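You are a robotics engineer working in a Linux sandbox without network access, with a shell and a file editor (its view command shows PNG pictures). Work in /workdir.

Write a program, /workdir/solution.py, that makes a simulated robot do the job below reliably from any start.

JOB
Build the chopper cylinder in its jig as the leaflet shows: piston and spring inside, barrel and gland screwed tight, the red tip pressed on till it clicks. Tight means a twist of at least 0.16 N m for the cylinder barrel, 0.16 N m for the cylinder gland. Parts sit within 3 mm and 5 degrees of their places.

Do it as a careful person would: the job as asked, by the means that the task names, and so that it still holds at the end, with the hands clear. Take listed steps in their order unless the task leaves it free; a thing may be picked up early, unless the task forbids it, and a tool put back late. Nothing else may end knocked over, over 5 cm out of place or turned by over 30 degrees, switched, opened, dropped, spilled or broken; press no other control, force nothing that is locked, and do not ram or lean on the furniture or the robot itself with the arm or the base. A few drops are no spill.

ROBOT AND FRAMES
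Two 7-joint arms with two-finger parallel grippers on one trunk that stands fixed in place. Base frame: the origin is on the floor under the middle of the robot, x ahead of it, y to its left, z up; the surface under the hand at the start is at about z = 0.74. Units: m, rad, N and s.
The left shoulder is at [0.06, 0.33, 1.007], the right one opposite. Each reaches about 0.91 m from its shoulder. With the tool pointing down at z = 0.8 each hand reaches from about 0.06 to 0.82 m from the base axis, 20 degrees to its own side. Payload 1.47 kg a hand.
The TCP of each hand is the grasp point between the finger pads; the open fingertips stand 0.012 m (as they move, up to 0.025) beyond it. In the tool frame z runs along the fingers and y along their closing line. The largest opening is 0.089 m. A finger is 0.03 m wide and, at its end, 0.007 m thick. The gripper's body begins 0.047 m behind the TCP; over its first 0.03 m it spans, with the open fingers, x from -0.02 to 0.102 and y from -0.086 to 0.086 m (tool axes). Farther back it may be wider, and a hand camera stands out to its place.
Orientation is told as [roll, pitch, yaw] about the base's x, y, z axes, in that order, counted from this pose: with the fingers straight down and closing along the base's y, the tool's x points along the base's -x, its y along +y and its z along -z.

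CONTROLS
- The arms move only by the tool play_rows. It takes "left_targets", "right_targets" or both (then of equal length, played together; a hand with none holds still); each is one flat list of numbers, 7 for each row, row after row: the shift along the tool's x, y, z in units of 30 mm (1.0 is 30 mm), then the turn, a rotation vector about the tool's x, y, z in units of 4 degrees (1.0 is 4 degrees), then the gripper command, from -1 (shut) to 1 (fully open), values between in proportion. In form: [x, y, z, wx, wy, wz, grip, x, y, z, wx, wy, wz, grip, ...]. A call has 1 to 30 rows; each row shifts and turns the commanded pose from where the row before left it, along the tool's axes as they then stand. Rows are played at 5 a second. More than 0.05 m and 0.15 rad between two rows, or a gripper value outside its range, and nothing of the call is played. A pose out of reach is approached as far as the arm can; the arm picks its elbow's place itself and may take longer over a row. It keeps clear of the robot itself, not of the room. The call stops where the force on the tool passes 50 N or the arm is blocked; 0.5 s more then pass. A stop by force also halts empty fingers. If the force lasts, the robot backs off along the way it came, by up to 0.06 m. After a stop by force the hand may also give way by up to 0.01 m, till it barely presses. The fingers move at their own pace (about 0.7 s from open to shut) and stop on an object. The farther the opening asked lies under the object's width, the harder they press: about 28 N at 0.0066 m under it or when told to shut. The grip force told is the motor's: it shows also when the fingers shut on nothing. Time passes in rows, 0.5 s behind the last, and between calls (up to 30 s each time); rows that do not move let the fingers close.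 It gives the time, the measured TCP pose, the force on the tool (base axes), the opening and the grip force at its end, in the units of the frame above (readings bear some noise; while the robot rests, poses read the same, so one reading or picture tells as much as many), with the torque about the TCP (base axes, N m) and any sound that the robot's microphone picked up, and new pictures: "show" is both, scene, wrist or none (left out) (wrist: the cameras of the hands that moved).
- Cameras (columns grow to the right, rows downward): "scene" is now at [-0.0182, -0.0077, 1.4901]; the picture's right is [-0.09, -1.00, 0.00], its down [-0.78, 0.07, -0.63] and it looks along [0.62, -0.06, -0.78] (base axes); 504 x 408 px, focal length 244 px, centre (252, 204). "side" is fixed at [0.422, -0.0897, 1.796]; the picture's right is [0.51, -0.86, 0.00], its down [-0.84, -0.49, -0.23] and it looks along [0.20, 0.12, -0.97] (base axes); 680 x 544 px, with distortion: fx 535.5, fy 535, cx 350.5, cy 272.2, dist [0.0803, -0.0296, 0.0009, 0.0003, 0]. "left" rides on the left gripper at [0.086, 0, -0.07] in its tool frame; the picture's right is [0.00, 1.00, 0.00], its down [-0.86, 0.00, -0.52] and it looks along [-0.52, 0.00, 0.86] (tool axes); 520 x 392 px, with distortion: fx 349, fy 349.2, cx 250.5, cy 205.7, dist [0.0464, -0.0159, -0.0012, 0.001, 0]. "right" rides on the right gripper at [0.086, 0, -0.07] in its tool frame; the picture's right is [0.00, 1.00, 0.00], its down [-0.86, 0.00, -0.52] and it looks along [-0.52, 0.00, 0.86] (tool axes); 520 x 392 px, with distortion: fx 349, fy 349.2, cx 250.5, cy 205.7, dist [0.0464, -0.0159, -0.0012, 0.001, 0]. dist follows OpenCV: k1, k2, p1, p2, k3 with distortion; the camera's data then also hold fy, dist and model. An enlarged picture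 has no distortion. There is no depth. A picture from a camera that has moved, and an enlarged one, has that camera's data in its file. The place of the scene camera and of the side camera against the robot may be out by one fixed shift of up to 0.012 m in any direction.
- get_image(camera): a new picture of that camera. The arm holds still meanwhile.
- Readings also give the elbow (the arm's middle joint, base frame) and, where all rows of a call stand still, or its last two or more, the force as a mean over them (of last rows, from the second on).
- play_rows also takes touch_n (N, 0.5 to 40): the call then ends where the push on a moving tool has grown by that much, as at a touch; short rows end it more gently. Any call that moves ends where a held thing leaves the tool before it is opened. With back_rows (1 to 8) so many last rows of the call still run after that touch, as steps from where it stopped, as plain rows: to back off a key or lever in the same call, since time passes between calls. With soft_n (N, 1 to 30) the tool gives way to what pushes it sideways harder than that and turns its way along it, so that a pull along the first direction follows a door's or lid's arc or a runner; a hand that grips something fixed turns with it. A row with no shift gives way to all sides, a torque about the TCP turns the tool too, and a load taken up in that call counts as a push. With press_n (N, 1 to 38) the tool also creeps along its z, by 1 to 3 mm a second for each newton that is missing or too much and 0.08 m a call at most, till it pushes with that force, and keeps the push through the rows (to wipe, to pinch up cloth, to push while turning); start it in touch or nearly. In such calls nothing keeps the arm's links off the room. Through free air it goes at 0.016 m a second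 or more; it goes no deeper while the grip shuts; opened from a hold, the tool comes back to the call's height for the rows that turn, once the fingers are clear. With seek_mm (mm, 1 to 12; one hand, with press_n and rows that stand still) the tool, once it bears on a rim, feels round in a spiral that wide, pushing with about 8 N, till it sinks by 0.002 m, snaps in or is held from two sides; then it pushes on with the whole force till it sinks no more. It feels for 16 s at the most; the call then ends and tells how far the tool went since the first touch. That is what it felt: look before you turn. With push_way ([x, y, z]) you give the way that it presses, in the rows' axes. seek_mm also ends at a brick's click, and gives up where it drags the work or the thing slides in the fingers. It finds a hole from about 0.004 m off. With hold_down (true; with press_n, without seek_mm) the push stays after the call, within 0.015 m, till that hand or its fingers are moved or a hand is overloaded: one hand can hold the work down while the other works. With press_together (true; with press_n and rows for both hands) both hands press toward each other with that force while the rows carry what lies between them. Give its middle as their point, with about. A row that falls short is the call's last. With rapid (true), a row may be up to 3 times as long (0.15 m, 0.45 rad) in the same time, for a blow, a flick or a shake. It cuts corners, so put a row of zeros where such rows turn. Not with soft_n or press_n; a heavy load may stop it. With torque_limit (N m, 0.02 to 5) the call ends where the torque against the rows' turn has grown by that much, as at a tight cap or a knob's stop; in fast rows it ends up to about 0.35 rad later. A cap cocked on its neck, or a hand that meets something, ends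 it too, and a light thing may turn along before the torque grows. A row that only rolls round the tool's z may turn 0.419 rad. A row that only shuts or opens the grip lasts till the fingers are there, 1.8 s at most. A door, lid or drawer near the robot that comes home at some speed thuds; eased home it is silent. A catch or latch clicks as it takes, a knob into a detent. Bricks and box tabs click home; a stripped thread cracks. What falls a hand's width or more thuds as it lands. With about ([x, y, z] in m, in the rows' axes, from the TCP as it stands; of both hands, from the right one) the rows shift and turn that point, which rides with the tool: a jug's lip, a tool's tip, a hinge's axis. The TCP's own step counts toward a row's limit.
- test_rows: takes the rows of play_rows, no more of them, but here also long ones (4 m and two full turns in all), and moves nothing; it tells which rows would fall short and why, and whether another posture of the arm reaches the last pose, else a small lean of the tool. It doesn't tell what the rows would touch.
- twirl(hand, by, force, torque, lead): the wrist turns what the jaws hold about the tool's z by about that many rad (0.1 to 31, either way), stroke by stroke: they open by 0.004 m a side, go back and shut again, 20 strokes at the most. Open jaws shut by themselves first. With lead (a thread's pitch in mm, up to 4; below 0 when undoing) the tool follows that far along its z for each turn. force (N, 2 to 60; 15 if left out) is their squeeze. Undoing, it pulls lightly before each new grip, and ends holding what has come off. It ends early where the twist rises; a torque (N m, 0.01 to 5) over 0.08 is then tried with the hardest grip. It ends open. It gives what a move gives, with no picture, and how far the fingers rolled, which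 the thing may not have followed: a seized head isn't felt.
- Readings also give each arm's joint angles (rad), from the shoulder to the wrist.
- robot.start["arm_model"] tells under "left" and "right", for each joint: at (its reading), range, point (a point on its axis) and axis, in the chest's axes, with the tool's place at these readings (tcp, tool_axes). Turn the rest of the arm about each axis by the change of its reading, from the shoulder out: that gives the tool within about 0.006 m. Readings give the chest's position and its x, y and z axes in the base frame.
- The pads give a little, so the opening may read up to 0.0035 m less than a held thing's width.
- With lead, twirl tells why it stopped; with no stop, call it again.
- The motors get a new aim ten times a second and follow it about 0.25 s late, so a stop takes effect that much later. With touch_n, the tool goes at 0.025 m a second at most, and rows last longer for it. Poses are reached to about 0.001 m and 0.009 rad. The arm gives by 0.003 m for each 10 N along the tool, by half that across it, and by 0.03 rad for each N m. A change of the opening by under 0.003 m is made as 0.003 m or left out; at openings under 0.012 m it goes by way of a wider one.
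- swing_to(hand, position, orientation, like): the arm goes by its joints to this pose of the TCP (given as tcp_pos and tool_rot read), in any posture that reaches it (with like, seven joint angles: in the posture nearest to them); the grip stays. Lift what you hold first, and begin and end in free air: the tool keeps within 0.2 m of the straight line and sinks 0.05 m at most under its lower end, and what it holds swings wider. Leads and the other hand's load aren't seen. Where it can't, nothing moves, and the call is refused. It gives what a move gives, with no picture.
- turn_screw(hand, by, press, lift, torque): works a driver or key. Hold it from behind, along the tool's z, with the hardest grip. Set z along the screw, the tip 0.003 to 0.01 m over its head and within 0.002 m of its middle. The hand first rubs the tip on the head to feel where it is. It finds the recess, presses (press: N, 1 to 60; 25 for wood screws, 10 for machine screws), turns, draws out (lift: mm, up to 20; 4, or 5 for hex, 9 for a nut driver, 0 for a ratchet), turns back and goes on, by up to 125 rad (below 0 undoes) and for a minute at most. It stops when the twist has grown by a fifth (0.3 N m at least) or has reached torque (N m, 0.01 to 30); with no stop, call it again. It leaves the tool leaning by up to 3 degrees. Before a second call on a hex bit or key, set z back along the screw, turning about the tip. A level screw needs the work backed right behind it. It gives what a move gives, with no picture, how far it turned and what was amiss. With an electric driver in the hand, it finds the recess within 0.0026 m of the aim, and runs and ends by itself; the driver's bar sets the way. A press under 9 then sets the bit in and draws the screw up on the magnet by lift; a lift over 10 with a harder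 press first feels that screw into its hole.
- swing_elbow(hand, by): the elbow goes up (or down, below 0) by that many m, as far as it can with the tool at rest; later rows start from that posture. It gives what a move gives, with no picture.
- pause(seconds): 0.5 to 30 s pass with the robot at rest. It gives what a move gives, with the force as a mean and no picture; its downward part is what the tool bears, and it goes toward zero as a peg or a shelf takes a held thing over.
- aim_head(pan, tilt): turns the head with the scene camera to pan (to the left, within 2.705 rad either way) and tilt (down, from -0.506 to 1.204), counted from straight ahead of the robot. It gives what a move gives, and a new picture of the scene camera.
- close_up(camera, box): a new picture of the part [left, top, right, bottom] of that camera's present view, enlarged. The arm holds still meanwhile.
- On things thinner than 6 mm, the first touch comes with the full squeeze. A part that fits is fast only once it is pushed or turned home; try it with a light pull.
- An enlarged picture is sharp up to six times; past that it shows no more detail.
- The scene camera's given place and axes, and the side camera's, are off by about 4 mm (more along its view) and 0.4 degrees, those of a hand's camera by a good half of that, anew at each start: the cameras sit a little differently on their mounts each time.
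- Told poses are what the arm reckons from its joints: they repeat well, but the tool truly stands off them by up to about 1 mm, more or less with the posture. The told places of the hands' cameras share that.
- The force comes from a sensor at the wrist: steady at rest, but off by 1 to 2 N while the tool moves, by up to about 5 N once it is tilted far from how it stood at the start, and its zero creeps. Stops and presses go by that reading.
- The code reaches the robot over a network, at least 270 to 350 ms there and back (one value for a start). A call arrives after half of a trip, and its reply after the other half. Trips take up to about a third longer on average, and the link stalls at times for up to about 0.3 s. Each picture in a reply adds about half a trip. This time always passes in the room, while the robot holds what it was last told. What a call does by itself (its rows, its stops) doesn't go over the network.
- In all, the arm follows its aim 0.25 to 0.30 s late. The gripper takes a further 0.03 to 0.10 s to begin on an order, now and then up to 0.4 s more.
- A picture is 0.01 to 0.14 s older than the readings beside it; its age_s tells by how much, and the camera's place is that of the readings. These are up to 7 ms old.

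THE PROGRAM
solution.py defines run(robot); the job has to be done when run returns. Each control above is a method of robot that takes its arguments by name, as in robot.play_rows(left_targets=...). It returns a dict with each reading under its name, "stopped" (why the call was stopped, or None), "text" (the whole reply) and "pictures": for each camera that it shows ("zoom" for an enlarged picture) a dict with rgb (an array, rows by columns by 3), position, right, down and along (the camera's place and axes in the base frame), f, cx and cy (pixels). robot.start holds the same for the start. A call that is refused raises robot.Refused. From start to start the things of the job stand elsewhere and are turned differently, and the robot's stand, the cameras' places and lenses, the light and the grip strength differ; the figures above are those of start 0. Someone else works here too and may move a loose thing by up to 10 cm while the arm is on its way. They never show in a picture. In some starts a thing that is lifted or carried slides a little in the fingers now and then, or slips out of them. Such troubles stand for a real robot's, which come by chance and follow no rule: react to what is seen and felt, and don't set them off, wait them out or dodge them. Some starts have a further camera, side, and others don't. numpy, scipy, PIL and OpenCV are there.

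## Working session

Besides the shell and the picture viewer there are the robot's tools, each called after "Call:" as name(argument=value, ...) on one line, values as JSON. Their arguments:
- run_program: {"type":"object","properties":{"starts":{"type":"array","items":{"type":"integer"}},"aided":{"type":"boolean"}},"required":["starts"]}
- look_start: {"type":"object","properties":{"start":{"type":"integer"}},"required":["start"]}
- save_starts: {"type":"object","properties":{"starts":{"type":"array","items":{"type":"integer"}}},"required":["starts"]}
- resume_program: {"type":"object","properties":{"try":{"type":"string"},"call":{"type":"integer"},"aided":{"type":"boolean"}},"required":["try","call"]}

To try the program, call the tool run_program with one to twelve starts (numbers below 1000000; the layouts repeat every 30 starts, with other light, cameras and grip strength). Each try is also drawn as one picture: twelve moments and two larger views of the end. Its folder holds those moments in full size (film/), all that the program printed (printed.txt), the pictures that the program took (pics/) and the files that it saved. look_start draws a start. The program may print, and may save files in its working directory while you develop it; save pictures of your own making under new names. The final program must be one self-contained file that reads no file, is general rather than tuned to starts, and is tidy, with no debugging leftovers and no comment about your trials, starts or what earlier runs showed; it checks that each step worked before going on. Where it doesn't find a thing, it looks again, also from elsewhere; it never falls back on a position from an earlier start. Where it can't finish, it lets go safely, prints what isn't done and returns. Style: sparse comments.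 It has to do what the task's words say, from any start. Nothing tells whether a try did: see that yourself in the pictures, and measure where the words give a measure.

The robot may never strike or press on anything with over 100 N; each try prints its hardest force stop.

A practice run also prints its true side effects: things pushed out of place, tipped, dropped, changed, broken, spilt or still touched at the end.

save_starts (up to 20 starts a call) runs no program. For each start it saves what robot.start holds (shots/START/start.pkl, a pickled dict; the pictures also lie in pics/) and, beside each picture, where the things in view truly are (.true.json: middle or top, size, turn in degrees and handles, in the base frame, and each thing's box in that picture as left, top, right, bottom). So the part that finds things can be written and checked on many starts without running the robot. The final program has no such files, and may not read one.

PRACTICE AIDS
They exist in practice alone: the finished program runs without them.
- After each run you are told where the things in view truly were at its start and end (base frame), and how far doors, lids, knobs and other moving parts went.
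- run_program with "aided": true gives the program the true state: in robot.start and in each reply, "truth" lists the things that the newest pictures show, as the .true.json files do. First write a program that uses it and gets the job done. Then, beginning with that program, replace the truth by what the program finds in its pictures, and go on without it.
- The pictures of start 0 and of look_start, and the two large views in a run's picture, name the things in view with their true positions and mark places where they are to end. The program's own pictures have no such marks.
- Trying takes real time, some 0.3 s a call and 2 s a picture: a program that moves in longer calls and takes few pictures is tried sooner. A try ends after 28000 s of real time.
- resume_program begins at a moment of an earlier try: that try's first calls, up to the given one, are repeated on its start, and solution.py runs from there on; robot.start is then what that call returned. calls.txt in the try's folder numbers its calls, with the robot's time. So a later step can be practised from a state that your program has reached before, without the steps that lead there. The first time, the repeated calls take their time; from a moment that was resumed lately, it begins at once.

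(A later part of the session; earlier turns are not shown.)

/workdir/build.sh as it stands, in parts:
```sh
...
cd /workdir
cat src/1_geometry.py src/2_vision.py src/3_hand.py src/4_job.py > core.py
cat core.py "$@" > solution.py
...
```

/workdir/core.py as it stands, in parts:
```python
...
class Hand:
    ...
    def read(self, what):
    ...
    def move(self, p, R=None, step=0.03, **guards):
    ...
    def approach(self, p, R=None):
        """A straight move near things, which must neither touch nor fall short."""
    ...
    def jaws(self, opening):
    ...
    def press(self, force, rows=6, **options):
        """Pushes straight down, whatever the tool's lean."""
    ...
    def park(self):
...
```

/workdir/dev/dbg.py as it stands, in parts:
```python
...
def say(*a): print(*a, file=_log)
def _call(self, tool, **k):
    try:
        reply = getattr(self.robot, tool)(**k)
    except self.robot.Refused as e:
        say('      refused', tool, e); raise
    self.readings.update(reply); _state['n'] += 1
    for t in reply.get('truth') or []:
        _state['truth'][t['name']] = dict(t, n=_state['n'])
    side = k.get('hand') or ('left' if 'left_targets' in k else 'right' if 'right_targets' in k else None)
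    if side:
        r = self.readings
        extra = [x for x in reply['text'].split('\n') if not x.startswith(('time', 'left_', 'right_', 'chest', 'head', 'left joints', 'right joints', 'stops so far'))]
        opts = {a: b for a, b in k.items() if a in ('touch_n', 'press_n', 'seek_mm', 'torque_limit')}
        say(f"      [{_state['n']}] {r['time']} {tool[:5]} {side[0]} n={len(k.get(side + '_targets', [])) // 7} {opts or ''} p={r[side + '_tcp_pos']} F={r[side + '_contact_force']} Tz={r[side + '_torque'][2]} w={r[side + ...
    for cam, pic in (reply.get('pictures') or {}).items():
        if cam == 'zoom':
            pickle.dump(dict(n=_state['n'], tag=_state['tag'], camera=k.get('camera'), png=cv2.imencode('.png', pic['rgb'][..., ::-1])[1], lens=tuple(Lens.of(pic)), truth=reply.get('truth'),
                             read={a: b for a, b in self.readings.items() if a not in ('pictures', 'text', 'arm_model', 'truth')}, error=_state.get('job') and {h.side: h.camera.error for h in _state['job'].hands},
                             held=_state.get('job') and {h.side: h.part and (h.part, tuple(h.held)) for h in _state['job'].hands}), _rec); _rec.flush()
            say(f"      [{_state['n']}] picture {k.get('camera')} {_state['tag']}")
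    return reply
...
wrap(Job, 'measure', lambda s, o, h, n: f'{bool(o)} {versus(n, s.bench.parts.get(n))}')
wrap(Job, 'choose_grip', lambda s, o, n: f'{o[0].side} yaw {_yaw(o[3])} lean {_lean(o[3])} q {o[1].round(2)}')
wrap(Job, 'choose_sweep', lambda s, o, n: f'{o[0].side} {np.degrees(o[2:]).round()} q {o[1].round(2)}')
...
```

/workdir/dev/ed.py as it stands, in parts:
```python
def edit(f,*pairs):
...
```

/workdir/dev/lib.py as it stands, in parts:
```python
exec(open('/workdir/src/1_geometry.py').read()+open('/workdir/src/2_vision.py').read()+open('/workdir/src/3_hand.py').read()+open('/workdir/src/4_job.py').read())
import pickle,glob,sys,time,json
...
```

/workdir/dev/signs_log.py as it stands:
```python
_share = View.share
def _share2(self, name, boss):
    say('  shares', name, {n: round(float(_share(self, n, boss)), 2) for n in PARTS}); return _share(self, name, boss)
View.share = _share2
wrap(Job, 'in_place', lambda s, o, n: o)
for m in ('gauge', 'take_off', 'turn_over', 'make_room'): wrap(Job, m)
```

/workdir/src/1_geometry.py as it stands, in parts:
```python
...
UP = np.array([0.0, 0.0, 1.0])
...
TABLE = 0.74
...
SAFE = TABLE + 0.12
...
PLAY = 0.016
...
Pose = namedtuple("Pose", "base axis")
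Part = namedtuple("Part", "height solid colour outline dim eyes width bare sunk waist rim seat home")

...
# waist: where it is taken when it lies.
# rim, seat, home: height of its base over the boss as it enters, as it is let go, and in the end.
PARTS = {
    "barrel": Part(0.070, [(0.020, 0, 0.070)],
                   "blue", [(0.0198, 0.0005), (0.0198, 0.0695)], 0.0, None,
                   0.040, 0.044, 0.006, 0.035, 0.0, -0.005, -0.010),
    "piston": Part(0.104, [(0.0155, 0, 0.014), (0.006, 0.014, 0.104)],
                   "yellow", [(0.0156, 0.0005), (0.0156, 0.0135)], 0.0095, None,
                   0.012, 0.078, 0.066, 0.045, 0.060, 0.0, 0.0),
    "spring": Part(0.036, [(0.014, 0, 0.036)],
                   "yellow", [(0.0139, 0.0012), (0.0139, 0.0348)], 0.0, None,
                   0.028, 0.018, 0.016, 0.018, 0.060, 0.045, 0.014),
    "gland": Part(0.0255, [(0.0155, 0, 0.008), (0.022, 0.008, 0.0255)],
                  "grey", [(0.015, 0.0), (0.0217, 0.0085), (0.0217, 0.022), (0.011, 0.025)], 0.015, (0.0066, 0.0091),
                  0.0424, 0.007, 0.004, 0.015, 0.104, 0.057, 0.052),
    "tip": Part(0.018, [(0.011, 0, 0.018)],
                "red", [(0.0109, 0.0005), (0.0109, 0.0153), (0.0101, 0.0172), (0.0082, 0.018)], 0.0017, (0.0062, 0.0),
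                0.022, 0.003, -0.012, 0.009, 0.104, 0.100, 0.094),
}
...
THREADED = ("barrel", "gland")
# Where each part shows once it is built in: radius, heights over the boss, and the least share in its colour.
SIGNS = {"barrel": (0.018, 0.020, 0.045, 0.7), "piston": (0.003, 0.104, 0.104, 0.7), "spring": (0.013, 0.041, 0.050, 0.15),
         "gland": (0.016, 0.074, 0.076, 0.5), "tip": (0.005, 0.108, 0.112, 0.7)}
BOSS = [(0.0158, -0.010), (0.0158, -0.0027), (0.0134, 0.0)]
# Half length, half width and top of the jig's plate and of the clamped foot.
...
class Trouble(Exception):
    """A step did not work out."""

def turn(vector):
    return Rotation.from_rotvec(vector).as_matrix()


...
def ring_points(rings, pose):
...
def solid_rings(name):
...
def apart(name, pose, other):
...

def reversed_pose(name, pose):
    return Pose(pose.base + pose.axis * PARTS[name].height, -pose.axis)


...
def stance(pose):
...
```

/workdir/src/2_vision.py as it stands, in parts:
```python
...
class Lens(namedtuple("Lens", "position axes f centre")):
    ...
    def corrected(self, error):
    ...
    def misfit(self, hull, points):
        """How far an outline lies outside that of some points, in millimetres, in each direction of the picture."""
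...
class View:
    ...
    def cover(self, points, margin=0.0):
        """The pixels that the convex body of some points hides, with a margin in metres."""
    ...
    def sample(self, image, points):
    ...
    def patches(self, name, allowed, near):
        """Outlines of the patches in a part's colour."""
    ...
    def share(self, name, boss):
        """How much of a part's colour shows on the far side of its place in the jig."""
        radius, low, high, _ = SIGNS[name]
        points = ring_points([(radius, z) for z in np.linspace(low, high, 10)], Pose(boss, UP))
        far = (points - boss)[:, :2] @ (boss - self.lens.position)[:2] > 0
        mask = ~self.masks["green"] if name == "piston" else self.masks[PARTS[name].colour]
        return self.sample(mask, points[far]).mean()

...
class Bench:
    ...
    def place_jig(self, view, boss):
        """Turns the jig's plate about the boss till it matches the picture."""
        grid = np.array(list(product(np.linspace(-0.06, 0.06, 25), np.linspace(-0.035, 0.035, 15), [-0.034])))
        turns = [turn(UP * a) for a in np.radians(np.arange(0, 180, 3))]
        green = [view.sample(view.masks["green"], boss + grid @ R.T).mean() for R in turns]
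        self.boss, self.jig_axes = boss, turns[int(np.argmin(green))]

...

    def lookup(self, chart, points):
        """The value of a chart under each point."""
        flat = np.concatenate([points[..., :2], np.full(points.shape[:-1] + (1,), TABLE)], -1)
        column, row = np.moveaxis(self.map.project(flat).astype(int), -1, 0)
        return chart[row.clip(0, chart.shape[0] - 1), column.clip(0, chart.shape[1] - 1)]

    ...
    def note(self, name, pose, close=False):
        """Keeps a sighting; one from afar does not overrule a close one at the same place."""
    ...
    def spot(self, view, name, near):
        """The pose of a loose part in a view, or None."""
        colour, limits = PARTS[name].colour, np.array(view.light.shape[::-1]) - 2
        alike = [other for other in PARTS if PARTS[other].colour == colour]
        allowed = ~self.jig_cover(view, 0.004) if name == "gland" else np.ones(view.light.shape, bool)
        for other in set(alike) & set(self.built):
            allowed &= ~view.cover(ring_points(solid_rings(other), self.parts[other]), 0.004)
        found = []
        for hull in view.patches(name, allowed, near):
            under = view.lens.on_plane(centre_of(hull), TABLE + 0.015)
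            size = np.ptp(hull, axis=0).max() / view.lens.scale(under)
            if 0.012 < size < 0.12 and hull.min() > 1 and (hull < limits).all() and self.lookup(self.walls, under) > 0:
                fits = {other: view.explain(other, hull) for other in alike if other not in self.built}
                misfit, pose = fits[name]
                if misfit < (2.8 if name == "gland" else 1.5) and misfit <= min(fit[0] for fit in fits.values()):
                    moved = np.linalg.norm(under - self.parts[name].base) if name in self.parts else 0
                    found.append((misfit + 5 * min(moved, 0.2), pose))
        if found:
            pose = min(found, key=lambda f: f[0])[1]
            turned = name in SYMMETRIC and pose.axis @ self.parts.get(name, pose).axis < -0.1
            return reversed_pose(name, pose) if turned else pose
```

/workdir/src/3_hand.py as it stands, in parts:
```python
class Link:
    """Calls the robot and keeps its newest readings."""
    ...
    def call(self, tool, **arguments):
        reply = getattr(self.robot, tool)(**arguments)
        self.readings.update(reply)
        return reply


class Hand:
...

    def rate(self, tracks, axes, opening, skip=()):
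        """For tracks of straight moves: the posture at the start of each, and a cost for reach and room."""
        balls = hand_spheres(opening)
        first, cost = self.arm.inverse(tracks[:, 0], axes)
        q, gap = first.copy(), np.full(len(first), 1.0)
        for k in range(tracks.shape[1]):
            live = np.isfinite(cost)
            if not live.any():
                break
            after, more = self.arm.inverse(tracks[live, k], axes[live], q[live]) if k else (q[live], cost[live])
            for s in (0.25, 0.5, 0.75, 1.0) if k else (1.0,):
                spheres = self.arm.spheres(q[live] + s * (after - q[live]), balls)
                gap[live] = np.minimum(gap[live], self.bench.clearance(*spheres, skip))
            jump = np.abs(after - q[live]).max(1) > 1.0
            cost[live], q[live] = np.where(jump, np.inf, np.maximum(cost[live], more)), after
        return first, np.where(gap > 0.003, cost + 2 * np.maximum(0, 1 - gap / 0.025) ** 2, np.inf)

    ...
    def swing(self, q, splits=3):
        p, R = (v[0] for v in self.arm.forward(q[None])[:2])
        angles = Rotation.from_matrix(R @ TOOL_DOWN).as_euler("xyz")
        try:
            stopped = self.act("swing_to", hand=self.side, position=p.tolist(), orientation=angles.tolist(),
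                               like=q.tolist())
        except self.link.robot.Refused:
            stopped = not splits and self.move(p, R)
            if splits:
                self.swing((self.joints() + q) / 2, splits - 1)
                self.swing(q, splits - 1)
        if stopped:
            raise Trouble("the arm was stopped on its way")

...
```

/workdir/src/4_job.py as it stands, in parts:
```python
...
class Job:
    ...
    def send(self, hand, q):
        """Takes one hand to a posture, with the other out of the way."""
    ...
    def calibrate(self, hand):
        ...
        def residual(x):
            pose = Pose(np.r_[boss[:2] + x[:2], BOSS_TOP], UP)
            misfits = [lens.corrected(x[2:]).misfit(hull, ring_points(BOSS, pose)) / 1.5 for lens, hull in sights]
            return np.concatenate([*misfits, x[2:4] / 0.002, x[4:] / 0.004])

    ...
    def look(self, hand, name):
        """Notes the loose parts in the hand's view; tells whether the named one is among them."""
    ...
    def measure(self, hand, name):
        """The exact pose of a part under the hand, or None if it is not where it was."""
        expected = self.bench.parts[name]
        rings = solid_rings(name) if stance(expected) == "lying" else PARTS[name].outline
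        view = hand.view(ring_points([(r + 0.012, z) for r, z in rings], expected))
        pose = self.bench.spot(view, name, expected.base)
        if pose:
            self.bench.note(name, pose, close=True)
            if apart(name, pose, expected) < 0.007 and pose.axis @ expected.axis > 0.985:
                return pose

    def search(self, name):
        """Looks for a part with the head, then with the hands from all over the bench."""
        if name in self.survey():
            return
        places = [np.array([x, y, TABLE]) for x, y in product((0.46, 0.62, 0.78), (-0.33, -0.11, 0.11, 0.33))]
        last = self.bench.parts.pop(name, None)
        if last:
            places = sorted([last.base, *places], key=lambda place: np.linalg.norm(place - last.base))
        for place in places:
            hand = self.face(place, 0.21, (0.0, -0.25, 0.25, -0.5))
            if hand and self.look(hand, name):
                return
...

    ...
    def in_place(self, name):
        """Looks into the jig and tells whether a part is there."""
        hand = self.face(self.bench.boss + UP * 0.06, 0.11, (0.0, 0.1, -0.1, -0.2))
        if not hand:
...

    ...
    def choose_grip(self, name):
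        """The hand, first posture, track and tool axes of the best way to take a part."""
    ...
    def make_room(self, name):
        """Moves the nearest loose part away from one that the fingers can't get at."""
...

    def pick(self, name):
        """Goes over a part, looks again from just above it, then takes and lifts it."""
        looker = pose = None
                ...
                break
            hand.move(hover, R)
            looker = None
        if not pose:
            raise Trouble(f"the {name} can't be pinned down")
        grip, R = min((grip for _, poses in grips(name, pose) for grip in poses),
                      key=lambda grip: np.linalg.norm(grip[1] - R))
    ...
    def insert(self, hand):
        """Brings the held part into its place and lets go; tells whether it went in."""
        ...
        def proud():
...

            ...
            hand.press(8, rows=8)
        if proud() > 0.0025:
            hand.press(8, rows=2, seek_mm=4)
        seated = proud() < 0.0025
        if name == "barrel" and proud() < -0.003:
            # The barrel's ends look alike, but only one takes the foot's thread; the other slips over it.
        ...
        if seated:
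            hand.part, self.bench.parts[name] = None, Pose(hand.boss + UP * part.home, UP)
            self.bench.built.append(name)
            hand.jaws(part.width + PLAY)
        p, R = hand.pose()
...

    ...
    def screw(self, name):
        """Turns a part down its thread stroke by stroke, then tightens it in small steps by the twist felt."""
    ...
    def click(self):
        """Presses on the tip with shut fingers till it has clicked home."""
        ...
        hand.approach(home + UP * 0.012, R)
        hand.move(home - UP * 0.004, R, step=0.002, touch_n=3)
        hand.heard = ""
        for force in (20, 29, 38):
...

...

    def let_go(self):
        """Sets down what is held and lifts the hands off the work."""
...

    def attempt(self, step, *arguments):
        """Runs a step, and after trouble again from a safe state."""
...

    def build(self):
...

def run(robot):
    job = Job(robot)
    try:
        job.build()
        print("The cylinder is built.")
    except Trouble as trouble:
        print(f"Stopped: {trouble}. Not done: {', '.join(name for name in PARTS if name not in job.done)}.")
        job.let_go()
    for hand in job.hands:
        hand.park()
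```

View /workdir/m.png

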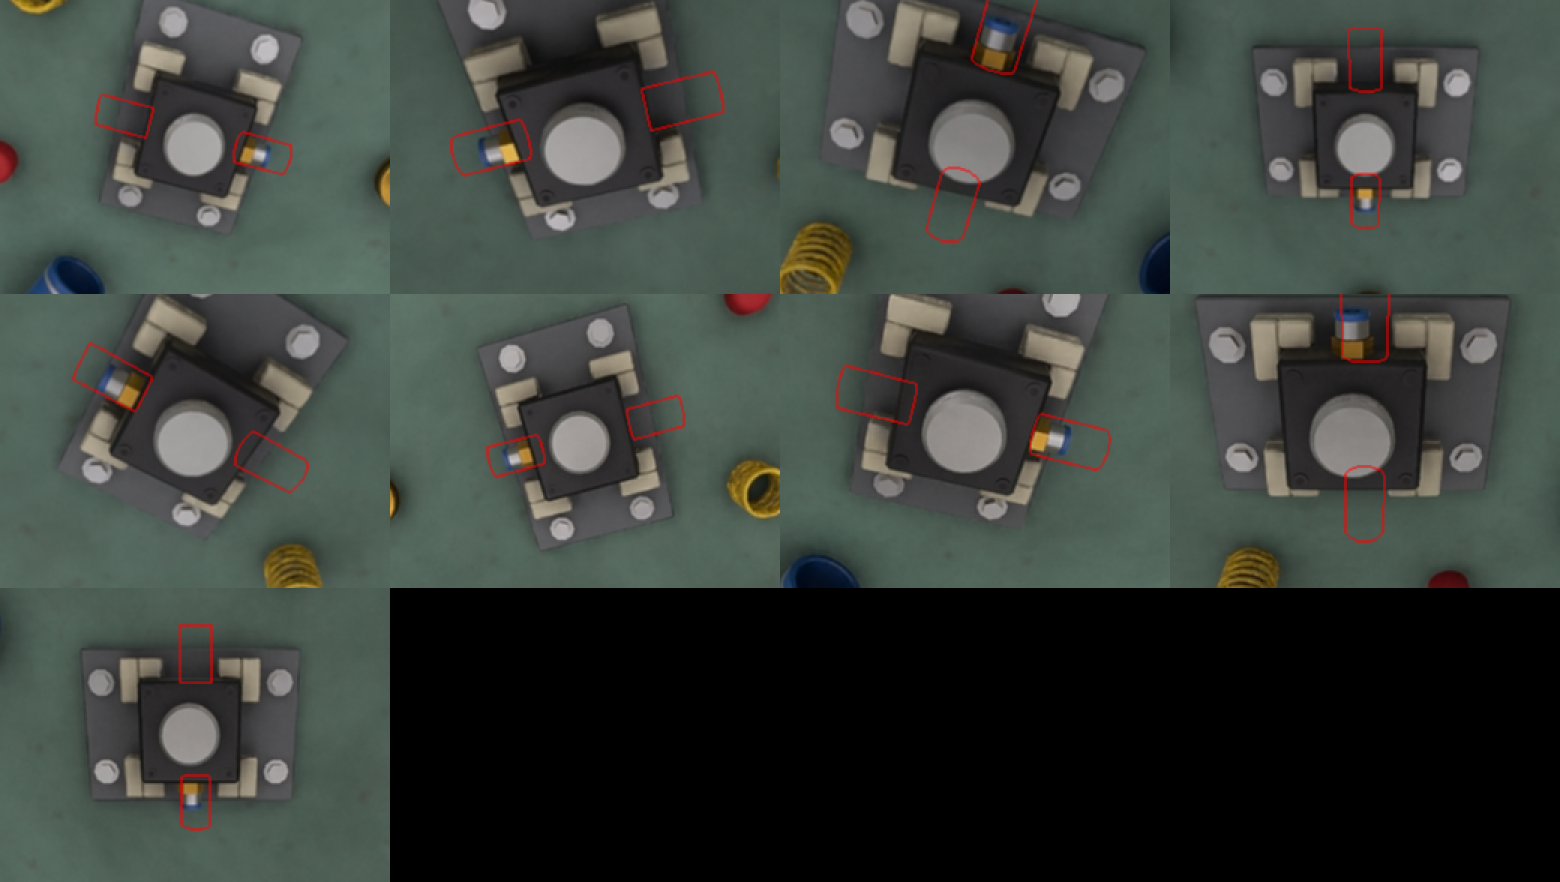

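```bash
cd /workdir && python3 - <<'E'
exec(open('dev/ed.py').read())
edit('1_geometry.py',
('waist rim seat home")','waist rim seat slack home")'),
('''# rim, seat, home: height of its base over the boss as it enters, as it is let go, and in the end.
''','''# rim, seat, home: height of its base over the boss as it enters, as it is let go, and in the end.
# slack: how far over its seat it may stop and still be in.
'''),
('0.035, 0.0, -0.005, -0.010)','0.035, 0.0, -0.005, 0.0025, -0.010)'),
('0.045, 0.060, 0.0, 0.0)','0.045, 0.060, 0.0, 0.012, 0.0)'),
('0.018, 0.060, 0.045, 0.014)','0.018, 0.060, 0.045, 0.010, 0.014)'),
('0.015, 0.104, 0.057, 0.052)','0.015, 0.104, 0.057, 0.010, 0.052)'),
('0.009, 0.104, 0.100, 0.094)','0.009, 0.104, 0.100, 0.0025, 0.094)'),
(("# Where each part shows once","BOSS = ["),
'''# Where each part shows once it is built in: radius, heights over the boss, least share in its colour, lean to see it.
SIGNS = {"barrel": (0.018, 0.020, 0.045, 0.7, 0.0), "piston": (0.011, 0.014, 0.014, 0.3, -0.5),
         "spring": (0.013, 0.041, 0.050, 0.15, 0.0), "gland": (0.016, 0.074, 0.076, 0.7, 0.0),
         "tip": (0.005, 0.108, 0.112, 0.7, 0.0)}
FITTING = [(0.0085, 0.025), (0.0085, 0.046)]
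'''))
edit('2_vision.py',
('radius, low, high, _ = SIGNS[name]','radius, low, high = SIGNS[name][:3]'),
('''        mask = ~self.masks["green"] if name == "piston" else self.masks[PARTS[name].colour]
        return self.sample(mask, points[far]).mean()''','''        return self.sample(self.masks[PARTS[name].colour], points[far]).mean()'''),
('''        found = []
        for hull in view.patches(name, allowed, near):
''','''        fitting = ring_points(FITTING, Pose(self.boss - UP * 0.019, -self.jig_axes[:, 1]))
        hulls = view.patches(name, allowed, near) + view.patches(name, allowed & ~view.cover(fitting, 0.002), near)
        found = []
        for hull in {hull.tobytes(): hull for hull in hulls}.values():
'''),
('''        turns = [turn(UP * a) for a in np.radians(np.arange(0, 180, 3))]''','''        turns = [turn(UP * a) for a in np.radians(np.arange(-180, 0, 3))]'''),
('''    def lookup(self, chart, points):''','''    def build_in(self, name):
        self.parts[name] = Pose(self.boss + UP * PARTS[name].home, UP)
        self.built.append(name)

    def lookup(self, chart, points):'''))
edit('4_job.py',
('''            misfits = [lens.corrected(x[2:]).misfit(hull, ring_points(BOSS, pose)) / 1.5 for lens, hull in sights]
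            return np.concatenate([*misfits, x[2:4] / 0.002, x[4:] / 0.004])''',
'''            misfits = np.ravel([lens.corrected(x[2:]).misfit(hull, ring_points(BOSS, pose)) for lens, hull in sights])
            return np.r_[0.2 * np.arcsinh(misfits / 0.3), x[2:4] / 0.002, x[4:] / 0.004]'''),
('''0.11, (0.0, 0.1, -0.1, -0.2))''','''0.11, SIGNS[name][4] + np.array([0.0, 0.1, -0.1]))'''),
(("    def pick(self, name):","        grip, R = min((grip for _, poses"),
'''    def close_in(self, name):
        """Brings open fingers just above a part; gives the hand, or None if the way has to be planned afresh."""
        bench = self.bench
        if name not in bench.parts:
            self.search(name)
        choice = self.choose_grip(name)
        if not choice:
            return self.make_room(name)
        hand, q, (hover, grip), R = choice
        assumed = {other: pose for other, pose in bench.parts.items() if np.linalg.norm(pose.base - grip) < 0.2}
        self.send(hand, q)
        if not self.look(hand, name):
            return self.search(name)
        if any(differs(other, pose, bench.parts[other], 0.005) for other, pose in assumed.items()):
            return None
        top = ring_points(solid_rings(name), bench.parts[name])[:, 2].max()
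        hand.jaws(PARTS[name].width + PLAY)
        hand.approach(grip - R[:, 2] * (top + 0.034 + 0.015 * abs(R[2, 0]) - grip[2]) / -R[2, 2], R)
        if self.measure(hand, name):
            return hand
        hand.move(hover, R)

    def pick(self, name):
        """Takes a part and lifts it; gives the hand."""
        hand = next(filter(None, (self.close_in(name) for _ in range(6))), None)
        if not hand:
            raise Trouble(f"the {name} can't be pinned down")
        pose, R = self.bench.parts[name], hand.pose()[1]
'''),
('''        hand.move(hover, R)
        return hand

    def put_down''','''        hand.move(grip + R[:, 2] * (SAFE - TABLE) / R[2, 2], R)
        return hand

    def put_down'''),
(('''        """The exact pose of a part under the hand''','    def search'),
'''        """Notes the exact pose of a part under the hand; tells whether it is where it was."""
        expected = self.bench.parts[name]
        rings = solid_rings(name) if stance(expected) == "lying" else PARTS[name].outline
        view = hand.view(ring_points([(r + 0.012, z) for r, z in rings], expected))
        pose = self.bench.spot(view, name, expected.base)
        if pose:
            self.bench.note(name, pose, close=True)
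        return bool(pose) and not differs(name, pose, expected, 0.007)

'''),
('''        if proud() > 0.0025:
            hand.press(8, rows=2, seek_mm=4)
        seated = proud() < 0.0025
''','''        if proud() > part.slack:
            hand.press(8, rows=2, seek_mm=4)
        seated = proud() < part.slack
'''),
('''            hand.part, self.bench.parts[name] = None, Pose(hand.boss + UP * part.home, UP)
            self.bench.built.append(name)
''','''            hand.part = None
            self.bench.build_in(name)
'''),
(('''        hand.move(home - UP * 0.004, R, step=0.002, touch_n=3)
        hand.heard = ""''','    def let_go'),
'''        if not hand.move(home - UP * 0.004, R, step=0.002, touch_n=3):
            self.bench.built.remove("tip")
            raise Trouble("the tip is not on the rod")
        hand.heard = ""
        for force in (20, 29, 38):
            if "snap" not in hand.heard:
                hand.press(force, rows=8)
        if "snap" not in hand.heard:
            hand.move(hand.pose()[0] - UP * 0.006, step=0.001)
        clicked = "snap" in hand.heard or hand.pose()[0][2] - home[2] < 0.001
        hand.move(home + UP * 0.06, step=0.01)
        if not clicked:
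            raise Trouble("the tip has not clicked home")

    def fit(self, name):
        """Builds one part in; it is set down and taken afresh till the grip suits."""
        bench = self.bench
        if bench.setbacks and name not in bench.built and self.in_place(name):
            bench.build_in(name)
        for _ in range(6):
            if name not in bench.built:
                hand = self.pick(name)
                if not self.insert(hand):
                    self.put_down(hand)
        if name not in bench.built:
            raise Trouble(f"the {name} won't go in")
        if name in THREADED:
            self.screw(name)
        elif name == "tip":
            self.click()
        elif not self.in_place(name):
            bench.built.remove(name)
            raise Trouble(f"the {name} is not in the barrel")

'''),
(('def run(robot):',''),'''def run(robot):
    job = Job(robot)
    try:
        job.build()
        print("The cylinder is built.")
    except Trouble as trouble:
        print(f"Stopped: {trouble}. Not done: {', '.join(name for name in PARTS if name not in job.done)}.")
    job.attempt(job.withdraw)
'''),
('''    def attempt(self, step''','''    def withdraw(self):
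        self.let_go()
        for hand in self.hands:
            hand.park()

    def attempt(self, step'''))
edit('1_geometry.py',
('''def reversed_pose(''','''def differs(name, pose, other, distance):
    return apart(name, pose, other) > distance or pose.axis @ other.axis < 0.985


def reversed_pose('''))
E
grep -n "jig_axes" src/*.py; grep -h "< survey" runs/01*/log.txt | sed 's/.*\]\[/[/' | sort | uniq -c
```

```text
src/2_vision.py:224:        self.boss = self.jig_axes = self.map = self.walls = self.top = None
src/2_vision.py:255:        self.boss, self.jig_axes = boss, turns[int(np.argmin(green))]
src/2_vision.py:266:            cover |= view.cover(corners @ self.jig_axes.T + self.boss * [1, 1, 0], margin)
src/2_vision.py:288:        local = np.abs((centres - self.boss) @ self.jig_axes)
src/2_vision.py:316:        fitting = ring_points(FITTING, Pose(self.boss - UP * 0.019, -self.jig_axes[:, 1]))
      2 [-0.0523  0.9986  0.    ]
     56 [0. 1. 0.]
      4 [0.0523 0.9986 0.    ]
```

```bash
cd /workdir && python3 - <<'E'
exec(open('dev/ed.py').read())
edit('1_geometry.py',('''def turn(vector):''','''class Refusal(Trouble):
    """The robot would not take a call."""


def turn(vector):'''))
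edit('3_hand.py',
('''        reply = getattr(self.robot, tool)(**arguments)
''','''        try:
            reply = getattr(self.robot, tool)(**arguments)
        except self.robot.Refused as refusal:
            raise Refusal(f"{tool} was refused ({refusal})") from refusal
'''),
('except self.link.robot.Refused:','except Refusal:'),
('def rate(self, tracks, axes, opening, skip=()):','def rate(self, tracks, axes, opening, skip=(), least=0.003):'),
('np.where(gap > 0.003,','np.where(gap > least,'))
edit('4_job.py',
(('        hand, q, (hover, grip), R = choice\n        assumed','        if self.measure(hand, name):'),
'''        hand, q, track, R = choice
        (hover, grip), assumed, opening = track, bench.parts[name], PARTS[name].width + PLAY
        self.send(hand, q)
        if not self.look(hand, name):
            return self.search(name)
        blocked = np.isinf(hand.rate(track[None], R[None], opening, [name], least=0.0)[1][0])
        if blocked or differs(name, bench.parts[name], assumed, 0.005):
            return None
        top = ring_points(solid_rings(name), assumed)[:, 2].max()
        hand.jaws(opening)
        hand.approach(grip - R[:, 2] * (top + 0.034 + 0.015 * abs(R[2, 0]) - grip[2]) / -R[2, 2], R)
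'''),
('''    job.attempt(job.withdraw)
''','''    try:
        job.attempt(job.withdraw)
    except Trouble as trouble:
        print(f"The hands are not parked: {trouble}.")
'''))
s=open('dev/dbg.py').read()
s=s.replace('''def _call(self, tool, **k):
    try:
        reply = getattr(self.robot, tool)(**k)
    except self.robot.Refused as e:''','''_link_call = Link.call
def _call(self, tool, **k):
    try:
        reply = _link_call(self, tool, **k)
    except Refusal as e:''')
s=s.replace("lambda s, o, n: f'{o[0].side} yaw","lambda s, o, n: o and f'{o[0].side} yaw")
open('dev/dbg.py','w').write(s)
E
./build.sh dev/dbg.py dev/inhand_log.py dev/signs_log.py && cd dev && OMP_NUM_THREADS=1 timeout 500 python3 cls.py 014,015,016,017 gland,tip,piston,barrel,spring | tail -40
```

```text
1353 solution.py
017_start21 74 barrel zoom lying NONE
017_start21 79 barrel zoom lying NONE
017_start21 88 barrel zoom lying NONE
017_start21 93 barrel zoom lying NONE
017_start21 99 barrel zoom lying NONE
017_start21 104 barrel zoom lying NONE
017_start21 113 barrel zoom lying NONE
017_start21 118 barrel zoom lying NONE
017_start21 123 barrel zoom lying NONE
017_start21 128 barrel zoom lying NONE
017_start21 137 barrel zoom lying NONE
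017_start21 143 barrel zoom lying NONE
017_start21 149 barrel zoom lying NONE
017_start21 155 barrel zoom lying NONE
017_start21 250 piston zoom upright -> upright [-0.86 -2.37]  misfit 0.76 0.1s
017_start21 271 spring wide upright NONE
017_start21 373 tip zoom upright NONE
017_start21 376 tip wide upright NONE
('barrel', False, 'lying') 19 of 40 rms 1.53
('barrel', False, 'upright') 11 of 11 rms 1.18
('barrel', True, 'lying') 117 of 121 rms 245.59
('barrel', True, 'upright') 11 of 11 rms 1.55
('gland', False, 'inverted') 5 of 5 rms 2.25
('gland', False, 'lying') 12 of 15 rms 2.42
('gland', False, 'upright') 19 of 20 rms 1.76
('gland', True, 'inverted') 2 of 2 rms 1.83
('gland', True, 'lying') 6 of 6 rms 1.21
('gland', True, 'upright') 17 of 17 rms 1.39
('piston', False, 'lying') 13 of 15 rms 1.6
('piston', False, 'upright') 26 of 26 rms 1.38
('piston', True, 'lying') 6 of 6 rms 1.64
('piston', True, 'upright') 20 of 20 rms 1.98
('spring', False, 'upright') 14 of 14 rms 0.88
('spring', True, 'upright') 13 of 17 rms 1.03
('tip', False, 'inverted') 14 of 15 rms 0.81
('tip', False, 'lying') 10 of 10 rms 1.48
('tip', False, 'upright') 14 of 15 rms 1.53
('tip', True, 'inverted') 6 of 6 rms 0.86
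('tip', True, 'lying') 4 of 4 rms 1.49
('tip', True, 'upright') 15 of 16 rms 1.24
```

```bash
cd /workdir/dev && cat cls.py; OMP_NUM_THREADS=1 timeout 500 python3 cls.py 014,015,016,017 barrel,spring | grep -v "017_start21 .* barrel zoom"
```

```text
exec(open('lib.py').read())
import re
from multiprocessing import Pool
def bench_for(r):
    b=Bench(); b.boss=np.array([2.,2,BOSS_TOP]); b.jig_axes=np.eye(3)
    if 'foot' in r['T']: b.boss=np.r_[np.array(r['T']['foot']['centre'][:2])+[.0065,0],BOSS_TOP]; b.jig_axes=turn(UP*np.pi/2)
    b.map=Lens(np.array([0,0,1.5]),np.array([[0.0,-1,0],[-1,0,0],[0,0,-1]]),608,np.array([448,880.])); b.walls=np.ones((704,896))
    return b
def work(d):
    out=[]
    for r in recs(d):
        w=r['tag'].split()
        if not w or w[0] not in('fallen','look','measure','pick'): continue
        name=w[1] if w[0]=='fallen' else w[-1]
        if name not in r['T'] or name not in sys.argv[2].split(','): continue
        t=r['T'][name]; c=np.array(t['centre']); v=view(r); b=bench_for(r); b.parts[name]=resting(name,c[:2],UP)
        t0=time.time(); p=b.spot(v,name,c); t0=time.time()-t0
        want='upright' if t['tilt']<20 else 'inverted' if t['tilt']>160 else 'lying'
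        if name in SYMMETRIC and want=='inverted': want='upright'
        s=f"{r['run']} {r['n']} {name} {'wide' if r['wide'] else 'zoom'} {want}"
        if p is None: out.append((name,r['wide'],want,'none',9,s+' NONE')); continue
        e=(middle(name,p)-c)[:2]*1000; ang=''
        if w[0]=='fallen' and want=='lying':
            ax=np.array(json.loads(r['tag'][r['tag'].index('['):]))
            if abs(ax[2])<.5: ang=f"angle {np.degrees(np.angle(complex(*p.axis[:2])/complex(*ax[:2]))):.0f}"
            else: ang=f'dir {np.degrees(np.arctan2(p.axis[1],p.axis[0])):.0f}'
        h=[h for h in v.patches(name,True,c)]; m=min(v.explain(name,x)[0] for x in h[:3])
        out.append((name,r['wide'],want,stance(p),np.linalg.norm(e),s+f" -> {stance(p)} {e} {ang} misfit {m:.2f} {t0:.1f}s"))
    return out
if __name__=='__main__':
    O=sum(Pool(4).map(work,sum([runs(p) for p in sys.argv[1].split(',')],[])),[])
    for o in O:
        if o[2]!=o[3] or o[4]>2.5 or (o[2]=='lying' and o[0]!='barrel' and len(sys.argv)>3): print(o[5])
    for k in sorted({o[:3] for o in O}):
        e=[o[4] for o in O if o[:3]==k and o[3]==k[2]]; print(k,len(e),'of',sum(o[:3]==k for o in O),'rms',np.sqrt(np.mean(np.square(e))).round(2))
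014_start0 142 spring wide upright NONE
014_start2 38 barrel zoom lying -> lying [-2.54  0.24]  misfit 0.79 0.1s
014_start2 57 barrel wide upright -> upright [-1.82 -1.97]  misfit 0.61 0.1s
014_start2 144 spring wide upright NONE
014_start3 141 spring wide upright NONE
015_start8 41 barrel zoom lying NONE
015_start8 43 barrel wide lying NONE
015_start21 50 barrel wide lying NONE
017_start6 39 barrel wide lying -> lying [ 437.21 -126.17]  misfit 3.50 0.2s
017_start6 49 barrel wide lying -> lying [ 439.02 -126.01]  misfit 3.51 0.2s
017_start6 53 barrel wide lying -> lying [ 437.08 -126.52]  misfit 3.51 0.0s
017_start6 63 barrel wide lying -> lying [ 438.46 -126.09]  misfit 3.54 0.0s
017_start6 69 barrel wide lying -> lying [ 439.07 -125.86]  misfit 3.53 0.0s
017_start6 79 barrel wide lying -> lying [ 437.95 -125.9 ]  misfit 3.45 0.1s
017_start6 89 barrel wide lying -> lying [ 438.06 -126.08]  misfit 3.51 0.0s
017_start6 93 barrel wide lying -> lying [ 437.44 -125.6 ]  misfit 3.51 0.0s
017_start6 103 barrel wide lying -> lying [ 436.98 -126.05]  misfit 3.50 0.0s
017_start6 113 barrel wide lying -> lying [ 437.53 -125.45]  misfit 3.50 0.0s
017_start6 123 barrel wide lying -> lying [ 438.67 -125.92]  misfit 3.46 0.0s
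017_start6 133 barrel wide lying -> lying [ 437.48 -126.09]  misfit 3.56 0.0s
017_start6 143 barrel wide lying -> lying [ 436.93 -125.9 ]  misfit 3.47 0.1s
017_start6 155 barrel wide lying -> lying [ 437.67 -126.11]  misfit 3.56 0.0s
017_start6 165 barrel wide lying -> lying [ 438.09 -126.08]  misfit 3.53 0.0s
017_start6 169 barrel wide lying -> lying [ 438.14 -125.69]  misfit 3.48 0.0s
017_start6 179 barrel wide lying -> lying [ 435.9  -124.97]  misfit 3.55 0.0s
017_start6 189 barrel wide lying -> lying [ 438.35 -126.46]  misfit 3.57 0.0s
017_start6 196 barrel wide lying -> lying [ 437.84 -125.35]  misfit 3.19 0.0s
017_start6 207 barrel wide lying -> lying [ 437.   -124.84]  misfit 3.31 0.0s
017_start6 218 barrel wide lying -> lying [ 438.17 -125.04]  misfit 3.28 0.0s
017_start6 229 barrel wide lying -> lying [ 438.17 -124.69]  misfit 3.18 0.1s
017_start6 244 barrel wide lying -> lying [ 438.28 -124.79]  misfit 3.28 0.0s
017_start6 255 barrel wide lying -> lying [ 440.22 -125.24]  misfit 3.25 0.0s
017_start6 266 barrel wide lying -> lying [ 436.18 -124.13]  misfit 3.16 0.0s
017_start6 277 barrel wide lying NONE
017_start6 288 barrel wide lying -> lying [ 437.82 -124.45]  misfit 3.22 0.0s
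017_start6 299 barrel wide lying -> lying [ 437.26 -124.78]  misfit 3.17 0.0s
017_start6 310 barrel wide lying -> lying [ 439.27 -125.27]  misfit 3.22 0.0s
017_start6 321 barrel wide lying -> lying [ 437.46 -124.13]  misfit 3.19 0.0s
017_start6 332 barrel wide lying -> lying [ 437.46 -125.25]  misfit 3.28 0.0s
017_start6 347 barrel wide lying NONE
017_start6 357 barrel wide lying -> lying [ 437.43 -124.58]  misfit 3.25 0.0s
017_start6 367 barrel wide lying -> lying [ 440.15 -125.81]  misfit 3.25 0.0s
017_start6 378 barrel wide lying -> lying [ 437.9  -124.86]  misfit 3.28 0.0s
017_start6 388 barrel wide lying -> lying [ 440.43 -124.87]  misfit 3.24 0.0s
017_start21 271 spring wide upright NONE
('barrel', False, 'lying') 19 of 40 rms 1.53
('barrel', False, 'upright') 11 of 11 rms 1.18
('barrel', True, 'lying') 117 of 121 rms 245.59
('barrel', True, 'upright') 11 of 11 rms 1.55
('spring', False, 'upright') 14 of 14 rms 0.88
('spring', True, 'upright') 13 of 17 rms 1.03
```

Call:
run_program(starts=[6,10,11,12,13,14,15,16,17,18,19,22], aided=true)

```text
start 6: the program ran to its end; ended at 726 s after 317 calls; force stops 0; side effects: none; picture: runs/018_start6/film.png
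truly, at the start (base frame, m): piston with rod middle [0.505, 0.075, 0.792], turned 47.0 degrees; return spring middle [0.596, 0.229, 0.758], turned -76.0 degrees; cylinder barrel middle [0.519, 0.01, 0.76], turned 8.0 degrees; cylinder gland middle [0.611, 0.157, 0.753], turned 173.0 degrees; rod tip middle [0.652, -0.049, 0.749], turned 133.0 degrees; cylinder foot middle [0.624, 0.05, 0.768], turned -90.0 degrees; leaflet middle [0.834, -0.029, 0.873], turned -82.0 degrees
truly, at the end (base frame, m): piston with rod middle [0.631, 0.05, 0.836], turned 12.0 degrees; return spring middle [0.631, 0.052, 0.816], turned -64.0 degrees; cylinder barrel middle [0.63, 0.05, 0.809], turned -125.0 degrees; cylinder gland middle [0.63, 0.05, 0.849], turned -164.0 degrees; rod tip middle [0.631, 0.05, 0.886], turned 133.0 degrees
Trying again: the barrel can't be pinned down.
The cylinder is built.

start 10: the program ran to its end; ended at 651 s after 301 calls; force stops 0; side effects: none; picture: runs/018_start10/film.png
truly, at the start (base frame, m): piston with rod middle [0.783, 0.104, 0.792], turned -10.0 degrees; return spring middle [0.577, -0.177, 0.758], turned -51.0 degrees; cylinder barrel middle [0.43, 0.157, 0.76], turned -159.0 degrees; cylinder gland middle [0.759, -0.193, 0.753], turned 146.0 degrees; rod tip middle [0.54, -0.104, 0.749], turned 175.0 degrees; cylinder foot middle [0.624, 0.05, 0.768], turned -90.0 degrees
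truly, at the end (base frame, m): piston with rod middle [0.63, 0.05, 0.836], turned -24.0 degrees; return spring middle [0.629, 0.049, 0.816], turned -46.0 degrees; cylinder barrel middle [0.63, 0.05, 0.809], turned -133.0 degrees; cylinder gland middle [0.63, 0.05, 0.849], turned -178.0 degrees; rod tip middle [0.63, 0.05, 0.886], turned -169.0 degrees
Trying again: the piston is not in the barrel.
Trying again: the piston is not in the barrel.
The cylinder is built.

start 11: the program ran to its end; ended at 622 s after 266 calls; force stops 1, the hardest at 50 N; side effects: none; picture: runs/018_start11/film.png
truly, at the start (base frame, m): piston with rod middle [0.772, 0.14, 0.792], turned 135.0 degrees; return spring middle [0.64, -0.295, 0.758], turned -98.0 degrees; cylinder barrel middle [0.669, -0.162, 0.76], turned 117.0 degrees; cylinder gland middle [0.501, -0.212, 0.753], turned -18.0 degrees; rod tip middle [0.581, -0.153, 0.749], turned 81.0 degrees; cylinder foot middle [0.623, -0.05, 0.768], turned -90.0 degrees
truly, at the end (base frame, m): piston with rod middle [0.63, -0.05, 0.836], turned 104.0 degrees; return spring middle [0.631, -0.051, 0.816], turned -74.0 degrees; cylinder barrel middle [0.63, -0.05, 0.809], turned 165.0 degrees; cylinder gland middle [0.63, -0.05, 0.849], turned -42.0 degrees; rod tip middle [0.63, -0.05, 0.887], turned 97.0 degrees
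The cylinder is built.

start 12: the program ran to its end; ended at 617 s after 272 calls; force stops 0; side effects: none; picture: runs/018_start12/film.png
truly, at the start (base frame, m): piston with rod middle [0.519, 0.044, 0.792], turned -78.0 degrees; return spring middle [0.733, 0.176, 0.758], turned -41.0 degrees; cylinder barrel middle [0.753, 0.085, 0.76], turned 72.0 degrees; cylinder gland middle [0.468, 0.173, 0.753], turned 30.0 degrees; rod tip middle [0.641, -0.114, 0.749], turned 120.0 degrees; cylinder foot middle [0.623, 0.15, 0.768], turned -90.0 degrees
truly, at the end (base frame, m): piston with rod middle [0.63, 0.15, 0.836], turned -49.0 degrees; return spring middle [0.629, 0.15, 0.816], turned -34.0 degrees; cylinder barrel middle [0.63, 0.15, 0.809], turned 151.0 degrees; cylinder gland middle [0.63, 0.15, 0.849], turned 9.0 degrees; rod tip middle [0.63, 0.149, 0.886], turned 165.0 degrees
The cylinder is built.

start 13: the program ran to its end; ended at 593 s after 274 calls; force stops 0; side effects: none; picture: runs/018_start13/film.png
truly, at the start (base frame, m): piston with rod middle [0.626, 0.163, 0.792], turned 122.0 degrees; return spring middle [0.708, -0.109, 0.758], turned -52.0 degrees; cylinder barrel middle [0.771, 0.024, 0.76], turned 39.0 degrees; cylinder gland middle [0.495, -0.267, 0.753], turned -128.0 degrees; rod tip middle [0.552, 0.076, 0.749], turned 72.0 degrees; cylinder foot middle [0.623, 0.0, 0.768], turned -90.0 degrees
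truly, at the end (base frame, m): piston with rod middle [0.63, 0.0, 0.836], turned 92.0 degrees; return spring middle [0.631, 0.002, 0.816], turned -44.0 degrees; cylinder barrel middle [0.63, 0.0, 0.809], turned 128.0 degrees; cylinder gland middle [0.63, 0.0, 0.849], turned -171.0 degrees; rod tip middle [0.63, 0.0, 0.886], turned 28.0 degrees
The cylinder is built.

start 14: the program ran to its end; ended at 522 s after 235 calls; force stops 0; side effects: none; picture: runs/018_start14/film.png
truly, at the start (base frame, m): piston with rod middle [0.67, -0.126, 0.792], turned 53.0 degrees; return spring middle [0.466, 0.058, 0.758], turned -77.0 degrees; cylinder barrel middle [0.712, 0.133, 0.76], turned 149.0 degrees; cylinder gland middle [0.513, -0.143, 0.753], turned 18.0 degrees; rod tip middle [0.767, -0.217, 0.749], turned -135.0 degrees; cylinder foot middle [0.623, 0.0, 0.768], turned -90.0 degrees
truly, at the end (base frame, m): piston with rod middle [0.63, 0.0, 0.836], turned 72.0 degrees; return spring middle [0.628, 0.001, 0.816], turned -114.0 degrees; cylinder barrel middle [0.63, 0.0, 0.809], turned 158.0 degrees; cylinder gland middle [0.63, 0.0, 0.849], turned -22.0 degrees; rod tip middle [0.63, 0.0, 0.886], turned -104.0 degrees
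The cylinder is built.

start 15: the program ran to its end; ended at 531 s after 237 calls; force stops 0; side effects: none; picture: runs/018_start15/film.png
truly, at the start (base frame, m): piston with rod middle [0.42, 0.132, 0.792], turned -87.0 degrees; return spring middle [0.385, -0.129, 0.758], turned -54.0 degrees; cylinder barrel middle [0.513, 0.177, 0.76], turned 35.0 degrees; cylinder gland middle [0.589, -0.069, 0.753], turned -128.0 degrees; rod tip middle [0.617, 0.158, 0.749], turned -65.0 degrees; cylinder foot middle [0.624, 0.05, 0.768], turned -90.0 degrees
truly, at the end (base frame, m): piston with rod middle [0.63, 0.049, 0.836], turned -26.0 degrees; return spring middle [0.631, 0.049, 0.816], turned -49.0 degrees; cylinder barrel middle [0.63, 0.049, 0.809], turned -114.0 degrees; cylinder gland middle [0.63, 0.049, 0.849], turned -104.0 degrees; rod tip middle [0.63, 0.049, 0.886], turned -65.0 degrees
The cylinder is built.

start 16: the program ran to its end; ended at 623 s after 281 calls; force stops 0; side effects: none; picture: runs/018_start16/film.png
truly, at the start (base frame, m): piston with rod middle [0.478, 0.052, 0.792], turned 150.0 degrees; return spring middle [0.689, -0.002, 0.758], turned -46.0 degrees; cylinder barrel middle [0.584, 0.048, 0.76], turned 42.0 degrees; cylinder gland middle [0.555, -0.103, 0.753], turned 90.0 degrees; rod tip middle [0.763, -0.029, 0.749], turned -6.0 degrees; cylinder foot middle [0.624, 0.15, 0.768], turned -90.0 degrees
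truly, at the end (base frame, m): piston with rod middle [0.63, 0.149, 0.836], turned 164.0 degrees; return spring middle [0.629, 0.148, 0.816], turned -61.0 degrees; cylinder barrel middle [0.63, 0.15, 0.809], turned -77.0 degrees; cylinder gland middle [0.63, 0.15, 0.849], turned 141.0 degrees; rod tip middle [0.63, 0.149, 0.886], turned 3.0 degrees
The cylinder is built.

start 17: the program ran to its end; ended at 556 s after 254 calls; force stops 1, the hardest at 50 N; side effects: none; picture: runs/018_start17/film.png
truly, at the start (base frame, m): piston with rod middle [0.58, 0.124, 0.792], turned -125.0 degrees; return spring middle [0.733, -0.147, 0.758], turned -179.0 degrees; cylinder barrel middle [0.409, -0.141, 0.76], turned 103.0 degrees; cylinder gland middle [0.713, 0.023, 0.753], turned -54.0 degrees; rod tip middle [0.558, 0.015, 0.749], turned -120.0 degrees; cylinder foot middle [0.623, -0.05, 0.768], turned -90.0 degrees
truly, at the end (base frame, m): piston with rod middle [0.63, -0.05, 0.836], turned -125.0 degrees; return spring middle [0.631, -0.05, 0.816], turned -154.0 degrees; cylinder barrel middle [0.63, -0.05, 0.809], turned -140.0 degrees; cylinder gland middle [0.63, -0.05, 0.849], turned -59.0 degrees; rod tip middle [0.63, -0.05, 0.887], turned -135.0 degrees
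Trying again: the tip has not clicked home.
Trying again: the tip has not clicked home.
The cylinder is built.

start 18: the program ran to its end; ended at 936 s after 457 calls; force stops 0; side effects: none; picture: runs/018_start18/film.png
truly, at the start (base frame, m): piston with rod middle [0.46, 0.177, 0.792], turned 32.0 degrees; return spring middle [0.463, -0.163, 0.758], turned 142.0 degrees; cylinder barrel middle [0.781, -0.035, 0.76], turned -8.0 degrees; cylinder gland middle [0.438, -0.097, 0.753], turned -151.0 degrees; rod tip middle [0.746, -0.148, 0.749], turned 149.0 degrees; cylinder foot middle [0.623, -0.05, 0.768], turned -90.0 degrees
truly, at the end (base frame, m): piston with rod middle [0.63, -0.05, 0.836], turned 17.0 degrees; return spring middle [0.629, -0.049, 0.816], turned 163.0 degrees; cylinder barrel middle [0.63, -0.05, 0.809], turned 147.0 degrees; cylinder gland middle [0.63, -0.05, 0.849], turned 157.0 degrees; rod tip middle [0.629, -0.05, 0.887], turned 150.0 degrees
Trying again: the barrel can't be pinned down.
Trying again: the barrel can't be pinned down.
Trying again: the barrel can't be pinned down.
Trying again: the barrel can't be pinned down.
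Trying again: the barrel can't be pinned down.
The cylinder is built.

start 19: the program ran to its end; ended at 550 s after 236 calls; force stops 0; side effects: none; picture: runs/018_start19/film.png
truly, at the start (base frame, m): piston with rod middle [0.622, -0.146, 0.792], turned 98.0 degrees; return spring middle [0.651, -0.232, 0.758], turned 1.0 degrees; cylinder barrel middle [0.732, 0.054, 0.76], turned -128.0 degrees; cylinder gland middle [0.553, -0.195, 0.753], turned -128.0 degrees; rod tip middle [0.644, 0.312, 0.749], turned -82.0 degrees; cylinder foot middle [0.624, 0.05, 0.768], turned -90.0 degrees
truly, at the end (base frame, m): piston with rod middle [0.631, 0.05, 0.836], turned 83.0 degrees; return spring middle [0.629, 0.05, 0.816], turned 44.0 degrees; cylinder barrel middle [0.63, 0.05, 0.809], turned -142.0 degrees; cylinder gland middle [0.63, 0.05, 0.849], turned -104.0 degrees; rod tip middle [0.63, 0.05, 0.886], turned -128.0 degrees
The cylinder is built.

start 22: the program ran to its end; ended at 662 s after 298 calls; force stops 0; side effects: none; picture: runs/018_start22/film.png
truly, at the start (base frame, m): piston with rod middle [0.677, 0.257, 0.792], turned 175.0 degrees; return spring middle [0.504, -0.091, 0.758], turned -168.0 degrees; cylinder barrel middle [0.566, 0.239, 0.76], turned -128.0 degrees; cylinder gland middle [0.737, -0.049, 0.753], turned -150.0 degrees; rod tip middle [0.634, -0.144, 0.749], turned 153.0 degrees; cylinder foot middle [0.623, 0.0, 0.768], turned -90.0 degrees
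truly, at the end (base frame, m): piston with rod middle [0.63, 0.0, 0.836], turned 131.0 degrees; return spring middle [0.628, -0.001, 0.816], turned 60.0 degrees; cylinder barrel middle [0.63, 0.0, 0.809], turned 163.0 degrees; cylinder gland middle [0.63, 0.0, 0.849], turned -129.0 degrees; rod tip middle [0.63, 0.0, 0.886], turned -168.0 degrees
Trying again: the barrel slipped out of the fingers.
Trying again: the spring slipped out of the fingers.
The cylinder is built.
```

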